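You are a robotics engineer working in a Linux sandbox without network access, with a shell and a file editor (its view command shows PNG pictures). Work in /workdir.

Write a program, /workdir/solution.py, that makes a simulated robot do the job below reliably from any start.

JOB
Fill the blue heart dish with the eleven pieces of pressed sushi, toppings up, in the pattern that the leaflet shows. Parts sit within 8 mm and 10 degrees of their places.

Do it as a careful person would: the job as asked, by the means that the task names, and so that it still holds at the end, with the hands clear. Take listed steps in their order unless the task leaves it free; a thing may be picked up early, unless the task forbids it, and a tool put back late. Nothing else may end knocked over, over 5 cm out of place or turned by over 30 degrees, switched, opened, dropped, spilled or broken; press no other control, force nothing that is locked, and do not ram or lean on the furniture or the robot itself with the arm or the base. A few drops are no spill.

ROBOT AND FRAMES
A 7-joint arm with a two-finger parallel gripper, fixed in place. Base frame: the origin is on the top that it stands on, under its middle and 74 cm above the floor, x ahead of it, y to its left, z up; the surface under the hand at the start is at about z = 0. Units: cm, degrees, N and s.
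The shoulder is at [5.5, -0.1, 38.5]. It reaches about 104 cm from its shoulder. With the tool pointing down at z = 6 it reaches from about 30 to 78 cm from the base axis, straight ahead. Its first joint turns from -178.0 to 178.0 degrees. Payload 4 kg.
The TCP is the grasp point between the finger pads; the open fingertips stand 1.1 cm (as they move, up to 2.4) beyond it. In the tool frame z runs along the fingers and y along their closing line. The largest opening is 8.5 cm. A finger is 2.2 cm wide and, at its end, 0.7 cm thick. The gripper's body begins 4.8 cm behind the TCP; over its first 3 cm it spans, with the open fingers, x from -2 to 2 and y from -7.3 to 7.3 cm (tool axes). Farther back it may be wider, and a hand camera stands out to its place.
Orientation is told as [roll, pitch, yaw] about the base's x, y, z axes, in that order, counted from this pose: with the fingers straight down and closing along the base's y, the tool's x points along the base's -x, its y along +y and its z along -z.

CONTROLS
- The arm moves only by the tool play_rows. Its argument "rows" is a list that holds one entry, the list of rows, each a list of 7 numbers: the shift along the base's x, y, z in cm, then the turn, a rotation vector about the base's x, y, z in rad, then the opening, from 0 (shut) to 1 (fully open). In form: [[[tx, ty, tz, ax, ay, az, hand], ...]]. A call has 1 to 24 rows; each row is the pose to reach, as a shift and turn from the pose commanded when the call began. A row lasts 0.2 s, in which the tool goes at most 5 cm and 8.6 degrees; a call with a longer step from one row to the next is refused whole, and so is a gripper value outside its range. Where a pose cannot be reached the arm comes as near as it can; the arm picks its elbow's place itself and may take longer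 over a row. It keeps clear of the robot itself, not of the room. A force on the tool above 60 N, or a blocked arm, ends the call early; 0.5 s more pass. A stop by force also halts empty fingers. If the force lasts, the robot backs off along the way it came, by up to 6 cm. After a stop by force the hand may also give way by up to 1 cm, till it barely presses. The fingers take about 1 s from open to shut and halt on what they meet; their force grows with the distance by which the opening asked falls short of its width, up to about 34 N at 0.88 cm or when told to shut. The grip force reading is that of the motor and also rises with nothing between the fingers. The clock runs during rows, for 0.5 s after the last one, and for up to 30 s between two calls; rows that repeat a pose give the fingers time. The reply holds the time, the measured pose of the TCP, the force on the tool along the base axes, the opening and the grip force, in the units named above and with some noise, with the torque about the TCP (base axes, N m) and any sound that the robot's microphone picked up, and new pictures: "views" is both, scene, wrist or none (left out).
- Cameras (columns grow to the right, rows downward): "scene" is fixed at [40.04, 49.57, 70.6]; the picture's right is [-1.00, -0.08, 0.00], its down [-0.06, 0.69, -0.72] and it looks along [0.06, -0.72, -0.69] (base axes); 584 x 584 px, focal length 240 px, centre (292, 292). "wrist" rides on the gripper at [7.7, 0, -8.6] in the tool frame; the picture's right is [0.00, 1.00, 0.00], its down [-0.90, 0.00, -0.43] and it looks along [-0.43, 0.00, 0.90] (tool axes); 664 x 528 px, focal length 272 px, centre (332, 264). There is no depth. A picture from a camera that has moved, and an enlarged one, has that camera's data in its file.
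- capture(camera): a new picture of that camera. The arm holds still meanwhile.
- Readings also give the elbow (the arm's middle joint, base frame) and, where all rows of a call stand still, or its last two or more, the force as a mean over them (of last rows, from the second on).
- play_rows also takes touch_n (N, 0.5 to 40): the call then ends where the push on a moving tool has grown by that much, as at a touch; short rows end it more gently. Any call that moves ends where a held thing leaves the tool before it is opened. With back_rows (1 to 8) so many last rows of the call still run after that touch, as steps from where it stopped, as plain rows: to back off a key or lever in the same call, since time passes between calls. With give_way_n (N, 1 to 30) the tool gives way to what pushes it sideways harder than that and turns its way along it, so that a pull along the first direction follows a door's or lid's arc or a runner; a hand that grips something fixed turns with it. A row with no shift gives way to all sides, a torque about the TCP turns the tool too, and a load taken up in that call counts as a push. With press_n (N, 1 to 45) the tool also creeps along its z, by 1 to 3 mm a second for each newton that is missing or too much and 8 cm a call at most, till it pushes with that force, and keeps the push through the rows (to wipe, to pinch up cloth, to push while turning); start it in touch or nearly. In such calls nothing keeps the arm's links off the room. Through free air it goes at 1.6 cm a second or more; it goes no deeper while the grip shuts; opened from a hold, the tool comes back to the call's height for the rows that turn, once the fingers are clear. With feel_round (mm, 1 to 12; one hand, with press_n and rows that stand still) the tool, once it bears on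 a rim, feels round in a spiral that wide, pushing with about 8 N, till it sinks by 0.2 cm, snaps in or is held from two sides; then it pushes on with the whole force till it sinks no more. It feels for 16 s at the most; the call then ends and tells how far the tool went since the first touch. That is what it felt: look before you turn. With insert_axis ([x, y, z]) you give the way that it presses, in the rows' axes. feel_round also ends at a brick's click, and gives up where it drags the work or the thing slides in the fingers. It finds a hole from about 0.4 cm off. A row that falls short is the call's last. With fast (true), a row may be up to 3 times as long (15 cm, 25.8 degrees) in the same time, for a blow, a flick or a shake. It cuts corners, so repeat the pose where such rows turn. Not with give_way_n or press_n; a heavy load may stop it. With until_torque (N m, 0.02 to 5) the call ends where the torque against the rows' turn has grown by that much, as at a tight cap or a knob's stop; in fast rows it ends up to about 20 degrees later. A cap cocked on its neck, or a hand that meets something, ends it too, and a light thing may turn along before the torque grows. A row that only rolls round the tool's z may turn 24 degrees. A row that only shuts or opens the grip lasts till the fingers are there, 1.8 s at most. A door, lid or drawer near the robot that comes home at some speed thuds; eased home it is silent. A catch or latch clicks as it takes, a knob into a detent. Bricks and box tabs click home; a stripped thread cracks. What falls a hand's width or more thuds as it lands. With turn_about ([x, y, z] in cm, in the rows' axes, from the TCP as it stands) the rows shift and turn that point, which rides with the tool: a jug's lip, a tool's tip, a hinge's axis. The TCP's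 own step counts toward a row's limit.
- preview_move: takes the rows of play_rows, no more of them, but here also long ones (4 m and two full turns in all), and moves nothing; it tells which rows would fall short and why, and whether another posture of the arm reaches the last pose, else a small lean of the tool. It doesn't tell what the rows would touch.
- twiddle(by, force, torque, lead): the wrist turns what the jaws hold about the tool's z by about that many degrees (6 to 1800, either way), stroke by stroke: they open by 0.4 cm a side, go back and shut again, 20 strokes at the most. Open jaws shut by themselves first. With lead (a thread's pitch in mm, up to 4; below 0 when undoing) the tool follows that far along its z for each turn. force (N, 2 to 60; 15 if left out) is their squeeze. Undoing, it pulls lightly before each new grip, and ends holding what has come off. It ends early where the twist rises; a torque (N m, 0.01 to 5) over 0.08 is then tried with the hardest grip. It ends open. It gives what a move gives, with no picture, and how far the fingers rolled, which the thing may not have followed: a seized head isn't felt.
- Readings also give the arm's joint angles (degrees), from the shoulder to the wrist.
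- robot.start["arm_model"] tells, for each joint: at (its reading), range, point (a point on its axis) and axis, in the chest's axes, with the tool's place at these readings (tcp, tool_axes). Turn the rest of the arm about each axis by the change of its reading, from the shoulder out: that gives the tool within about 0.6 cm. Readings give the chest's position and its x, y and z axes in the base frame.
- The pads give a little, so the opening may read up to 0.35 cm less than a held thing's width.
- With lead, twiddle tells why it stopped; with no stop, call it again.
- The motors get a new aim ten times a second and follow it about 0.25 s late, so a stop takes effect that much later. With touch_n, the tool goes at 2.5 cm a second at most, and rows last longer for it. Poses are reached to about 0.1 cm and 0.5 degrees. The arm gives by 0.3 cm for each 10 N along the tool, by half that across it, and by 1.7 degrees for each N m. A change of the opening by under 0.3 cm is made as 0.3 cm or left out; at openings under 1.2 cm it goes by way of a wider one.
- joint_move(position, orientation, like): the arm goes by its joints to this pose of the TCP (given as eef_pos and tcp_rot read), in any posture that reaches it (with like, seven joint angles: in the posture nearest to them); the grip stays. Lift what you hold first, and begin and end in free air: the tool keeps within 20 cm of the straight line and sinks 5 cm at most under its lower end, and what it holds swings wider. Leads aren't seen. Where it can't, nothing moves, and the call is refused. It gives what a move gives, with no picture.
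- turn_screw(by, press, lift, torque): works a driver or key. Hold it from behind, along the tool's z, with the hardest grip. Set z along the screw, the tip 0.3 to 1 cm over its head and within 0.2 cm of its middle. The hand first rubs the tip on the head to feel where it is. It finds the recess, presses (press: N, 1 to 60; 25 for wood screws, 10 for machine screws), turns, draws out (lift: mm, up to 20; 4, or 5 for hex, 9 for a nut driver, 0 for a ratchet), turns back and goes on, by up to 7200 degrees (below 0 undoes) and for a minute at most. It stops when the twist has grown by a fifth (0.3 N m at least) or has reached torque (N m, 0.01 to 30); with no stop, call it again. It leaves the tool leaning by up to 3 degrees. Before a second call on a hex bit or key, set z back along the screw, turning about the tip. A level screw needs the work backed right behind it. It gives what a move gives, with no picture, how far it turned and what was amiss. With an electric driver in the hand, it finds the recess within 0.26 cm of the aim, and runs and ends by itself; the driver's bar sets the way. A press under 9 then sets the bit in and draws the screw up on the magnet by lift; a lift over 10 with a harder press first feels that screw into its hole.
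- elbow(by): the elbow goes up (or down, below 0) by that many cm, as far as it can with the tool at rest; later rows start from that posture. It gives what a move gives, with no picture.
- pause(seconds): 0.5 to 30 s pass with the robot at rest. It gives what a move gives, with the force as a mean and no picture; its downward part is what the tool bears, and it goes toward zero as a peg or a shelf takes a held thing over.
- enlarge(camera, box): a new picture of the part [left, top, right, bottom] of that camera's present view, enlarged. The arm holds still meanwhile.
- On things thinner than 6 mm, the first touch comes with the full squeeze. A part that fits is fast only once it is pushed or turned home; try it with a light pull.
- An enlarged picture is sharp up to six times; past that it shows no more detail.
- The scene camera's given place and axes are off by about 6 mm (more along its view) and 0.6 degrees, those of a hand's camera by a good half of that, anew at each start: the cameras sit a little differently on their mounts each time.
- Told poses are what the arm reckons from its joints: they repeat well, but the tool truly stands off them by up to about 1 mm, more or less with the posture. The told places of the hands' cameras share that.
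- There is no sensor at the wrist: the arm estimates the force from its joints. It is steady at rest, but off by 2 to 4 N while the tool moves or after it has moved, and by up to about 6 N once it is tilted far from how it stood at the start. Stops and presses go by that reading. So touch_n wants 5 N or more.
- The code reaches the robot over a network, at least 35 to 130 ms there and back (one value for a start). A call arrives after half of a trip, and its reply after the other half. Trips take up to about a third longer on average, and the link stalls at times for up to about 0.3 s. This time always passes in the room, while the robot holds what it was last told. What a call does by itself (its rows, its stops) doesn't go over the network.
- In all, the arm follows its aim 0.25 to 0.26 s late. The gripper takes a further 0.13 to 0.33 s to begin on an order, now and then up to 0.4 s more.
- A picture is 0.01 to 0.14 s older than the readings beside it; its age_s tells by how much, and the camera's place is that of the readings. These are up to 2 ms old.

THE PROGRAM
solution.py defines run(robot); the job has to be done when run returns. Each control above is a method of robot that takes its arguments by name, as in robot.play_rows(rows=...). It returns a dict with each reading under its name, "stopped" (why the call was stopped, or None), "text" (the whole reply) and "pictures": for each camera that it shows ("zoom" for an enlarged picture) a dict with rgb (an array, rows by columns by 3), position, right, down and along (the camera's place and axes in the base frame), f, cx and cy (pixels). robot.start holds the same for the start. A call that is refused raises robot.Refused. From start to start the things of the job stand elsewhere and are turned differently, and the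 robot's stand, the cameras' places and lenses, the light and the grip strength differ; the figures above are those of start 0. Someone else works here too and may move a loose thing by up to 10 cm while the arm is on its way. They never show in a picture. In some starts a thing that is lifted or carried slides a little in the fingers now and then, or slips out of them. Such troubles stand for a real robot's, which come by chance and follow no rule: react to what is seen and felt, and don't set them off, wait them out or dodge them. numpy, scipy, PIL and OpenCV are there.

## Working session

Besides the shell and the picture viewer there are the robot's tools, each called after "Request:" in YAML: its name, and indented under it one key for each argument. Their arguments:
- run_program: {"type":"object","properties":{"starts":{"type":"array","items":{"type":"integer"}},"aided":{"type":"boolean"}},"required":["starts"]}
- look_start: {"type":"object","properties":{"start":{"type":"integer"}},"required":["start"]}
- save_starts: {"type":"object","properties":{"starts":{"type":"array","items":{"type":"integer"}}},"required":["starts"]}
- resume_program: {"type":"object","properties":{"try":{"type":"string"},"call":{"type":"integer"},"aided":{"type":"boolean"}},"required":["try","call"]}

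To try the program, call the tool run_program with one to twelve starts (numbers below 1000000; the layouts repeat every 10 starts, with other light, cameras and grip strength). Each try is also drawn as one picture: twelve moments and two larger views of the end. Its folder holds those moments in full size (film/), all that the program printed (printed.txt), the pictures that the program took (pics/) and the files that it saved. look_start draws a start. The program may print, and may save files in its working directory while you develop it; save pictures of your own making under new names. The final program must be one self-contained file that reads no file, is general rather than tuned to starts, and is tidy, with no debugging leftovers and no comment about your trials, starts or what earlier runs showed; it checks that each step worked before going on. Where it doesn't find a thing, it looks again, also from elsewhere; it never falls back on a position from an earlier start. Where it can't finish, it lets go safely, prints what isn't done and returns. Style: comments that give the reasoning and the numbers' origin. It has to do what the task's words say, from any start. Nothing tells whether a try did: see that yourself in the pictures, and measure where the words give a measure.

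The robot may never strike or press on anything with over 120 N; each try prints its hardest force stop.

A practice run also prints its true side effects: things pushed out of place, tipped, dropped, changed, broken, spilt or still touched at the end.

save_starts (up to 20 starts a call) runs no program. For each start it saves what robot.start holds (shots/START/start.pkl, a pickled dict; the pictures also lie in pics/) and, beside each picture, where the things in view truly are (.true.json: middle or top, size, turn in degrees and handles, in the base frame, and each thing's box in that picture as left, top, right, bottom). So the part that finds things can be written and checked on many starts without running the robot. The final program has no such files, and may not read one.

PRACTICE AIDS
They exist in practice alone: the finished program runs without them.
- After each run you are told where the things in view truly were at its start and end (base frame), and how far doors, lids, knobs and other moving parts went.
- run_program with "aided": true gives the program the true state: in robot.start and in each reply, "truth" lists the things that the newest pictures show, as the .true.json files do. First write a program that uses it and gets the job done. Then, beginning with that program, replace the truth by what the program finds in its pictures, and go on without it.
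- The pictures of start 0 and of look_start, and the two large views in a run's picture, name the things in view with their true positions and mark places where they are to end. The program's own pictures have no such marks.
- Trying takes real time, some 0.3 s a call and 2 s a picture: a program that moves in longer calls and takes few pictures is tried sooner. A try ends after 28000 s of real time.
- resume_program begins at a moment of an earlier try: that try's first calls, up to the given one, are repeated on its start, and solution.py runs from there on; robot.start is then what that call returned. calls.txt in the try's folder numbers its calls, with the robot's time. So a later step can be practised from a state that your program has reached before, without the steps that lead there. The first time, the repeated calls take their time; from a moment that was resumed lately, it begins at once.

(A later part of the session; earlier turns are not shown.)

View /tmp/s611.png

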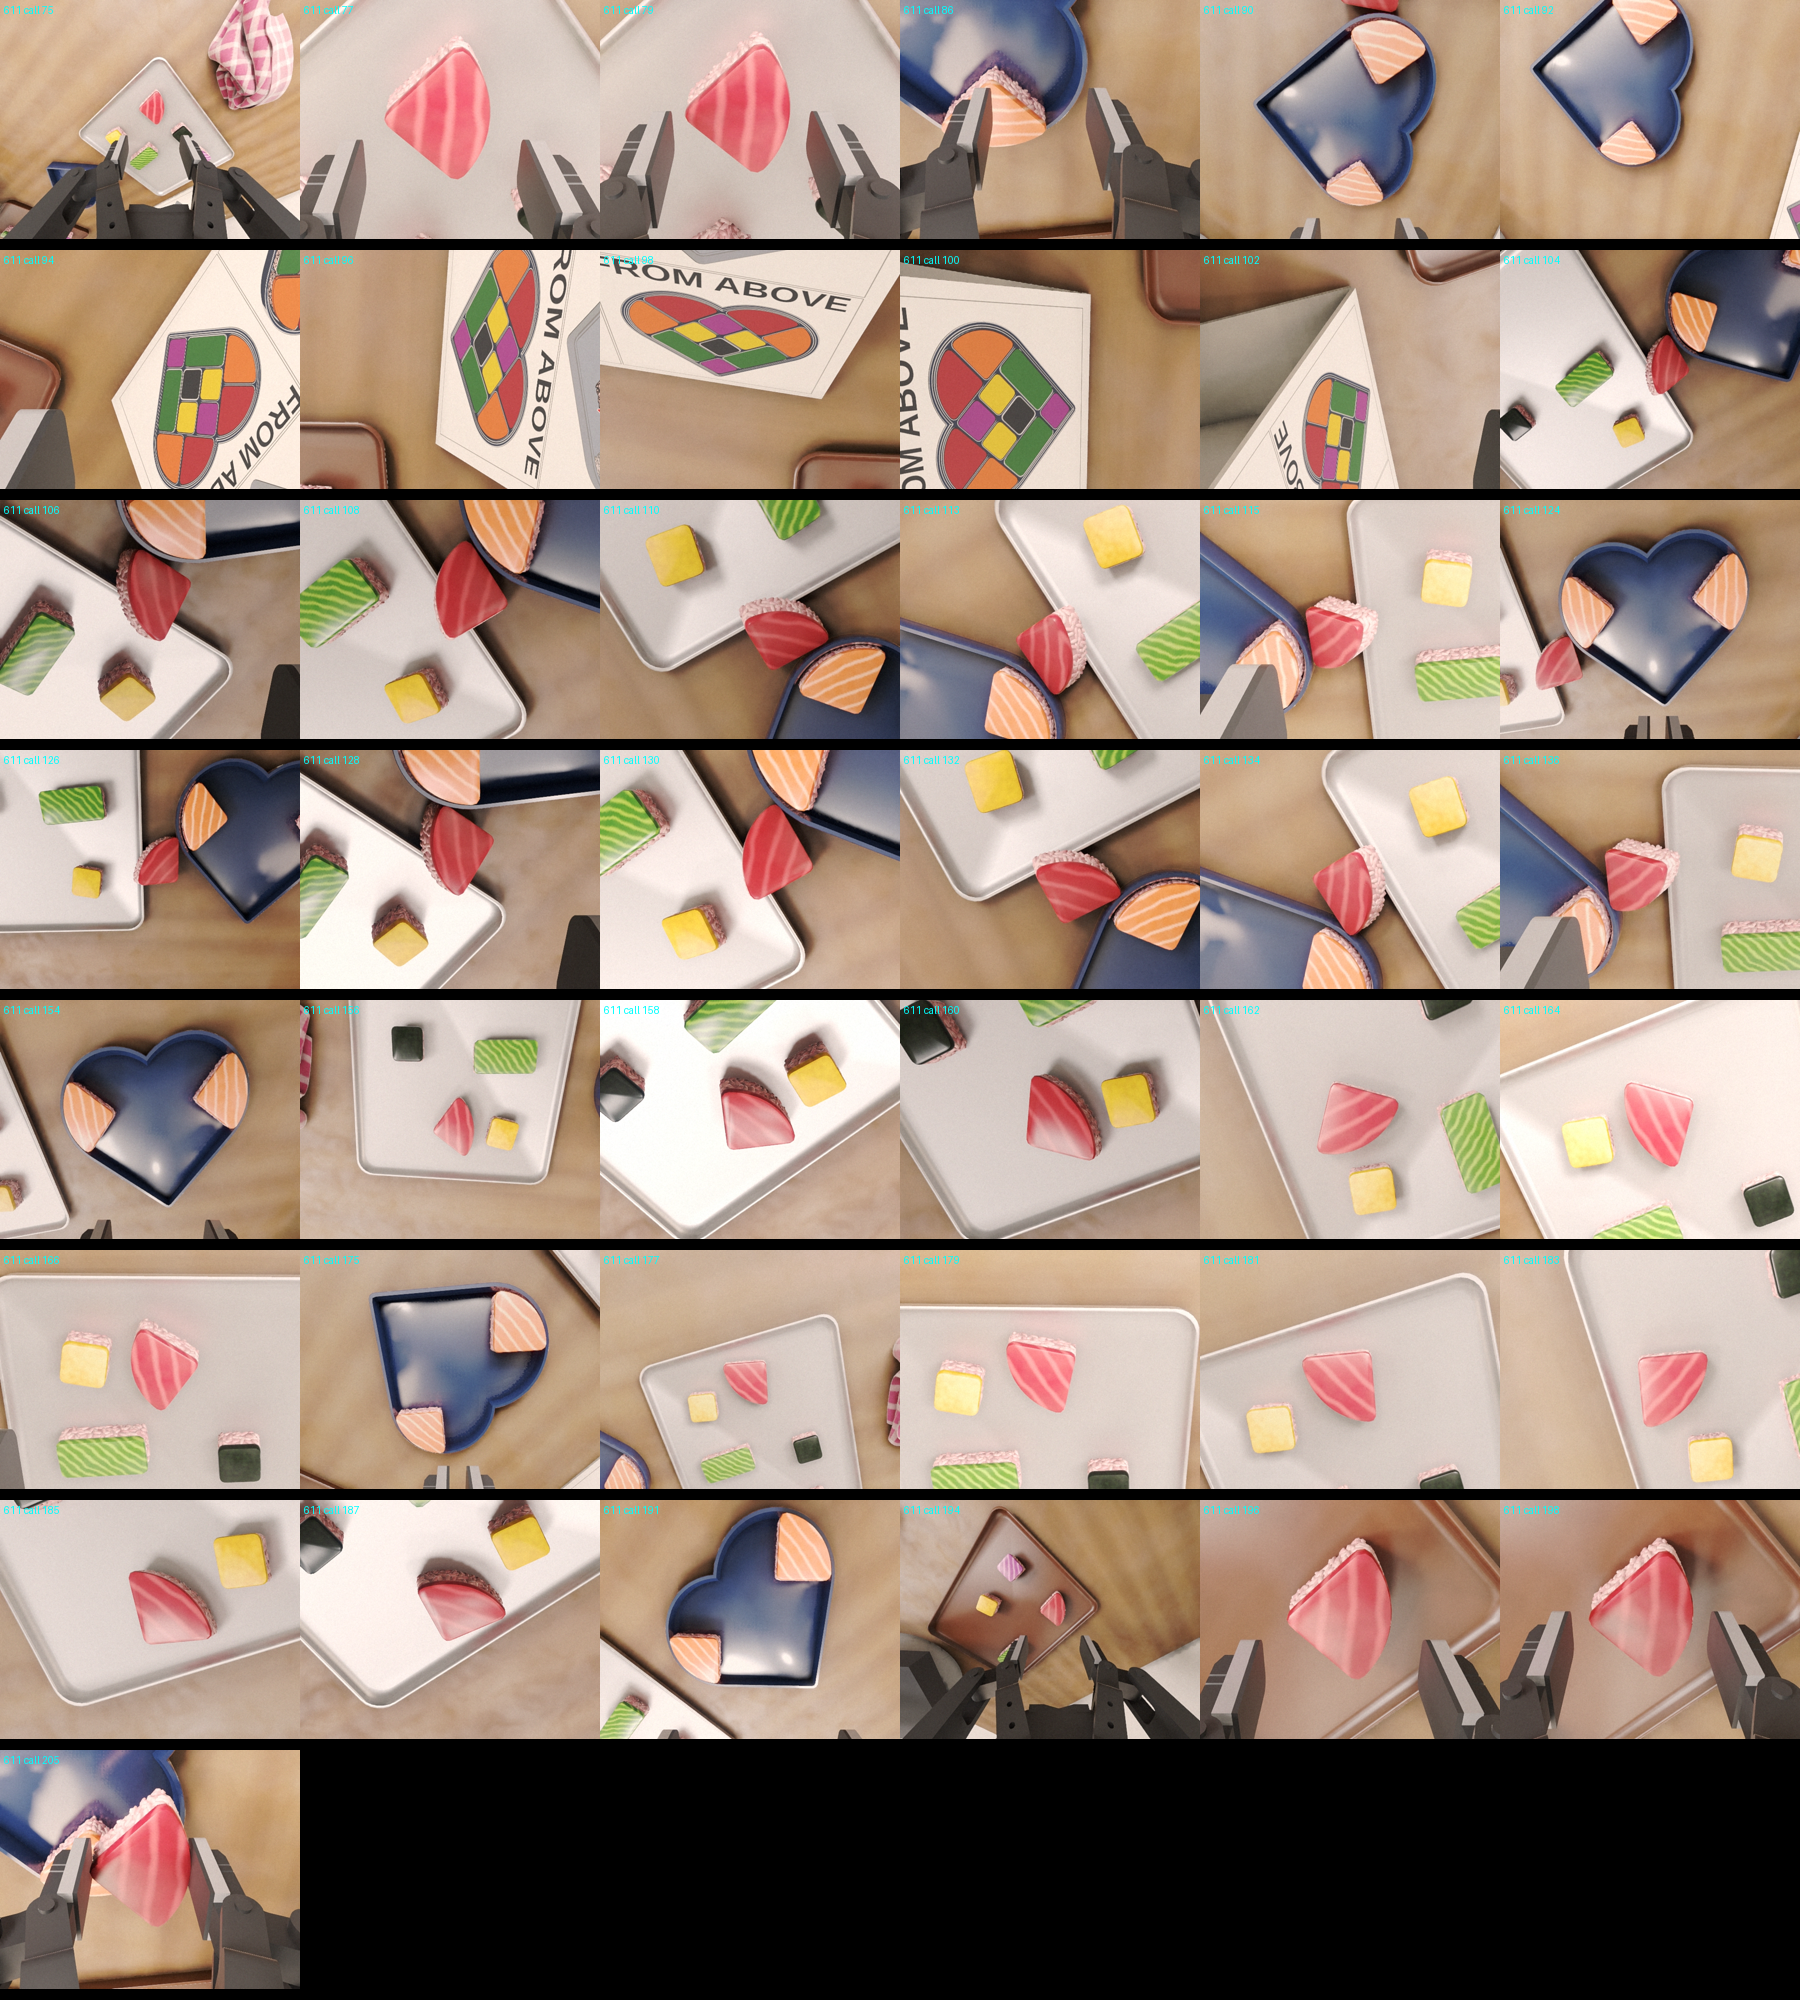

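View /tmp/s615.png

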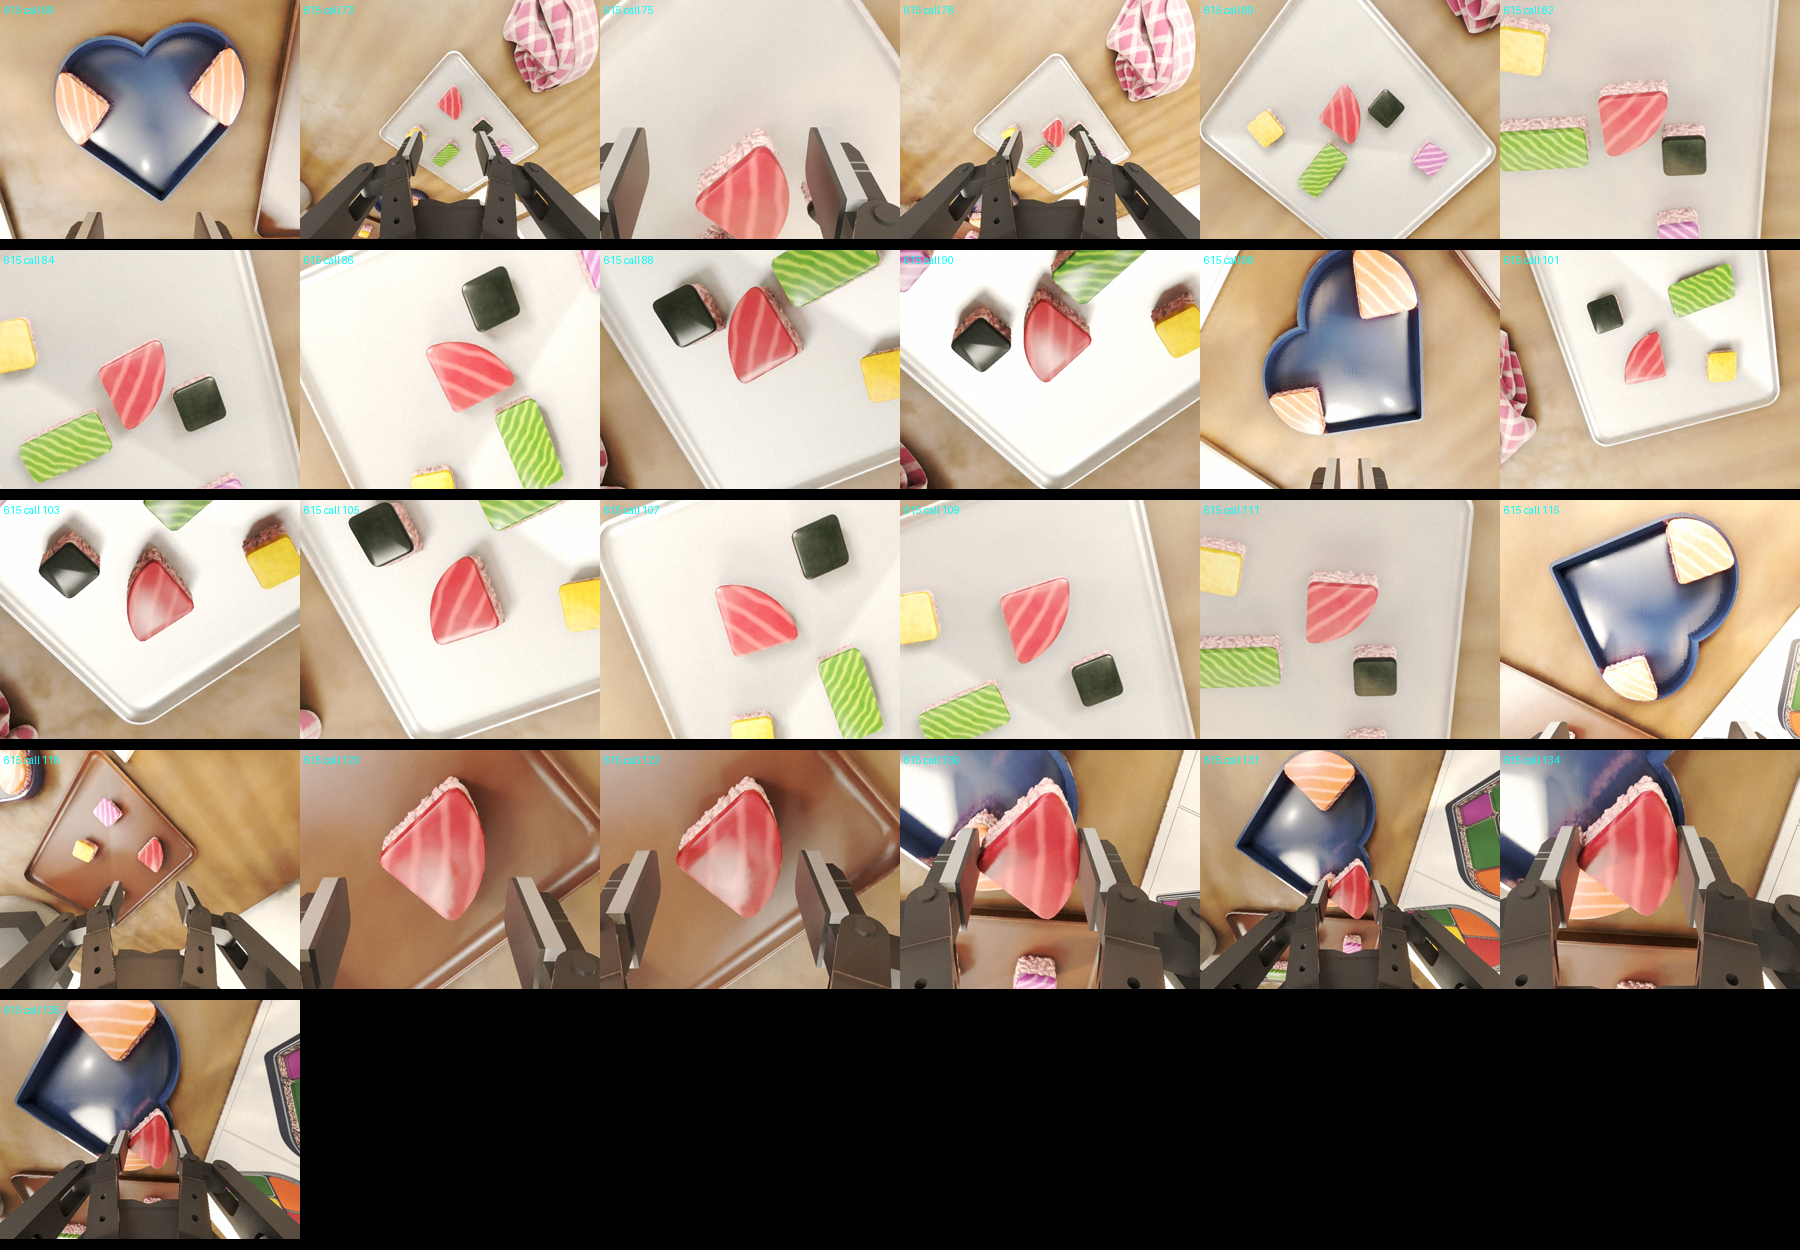

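```bash
cd /workdir && cmp solution.py solution_065.py && cmp solution.py runs/065_start610/solution.py && python3 -c "import solution; print(solution.run)"
```

```text
<function run at 0x7f5a81d4d3a0>
```

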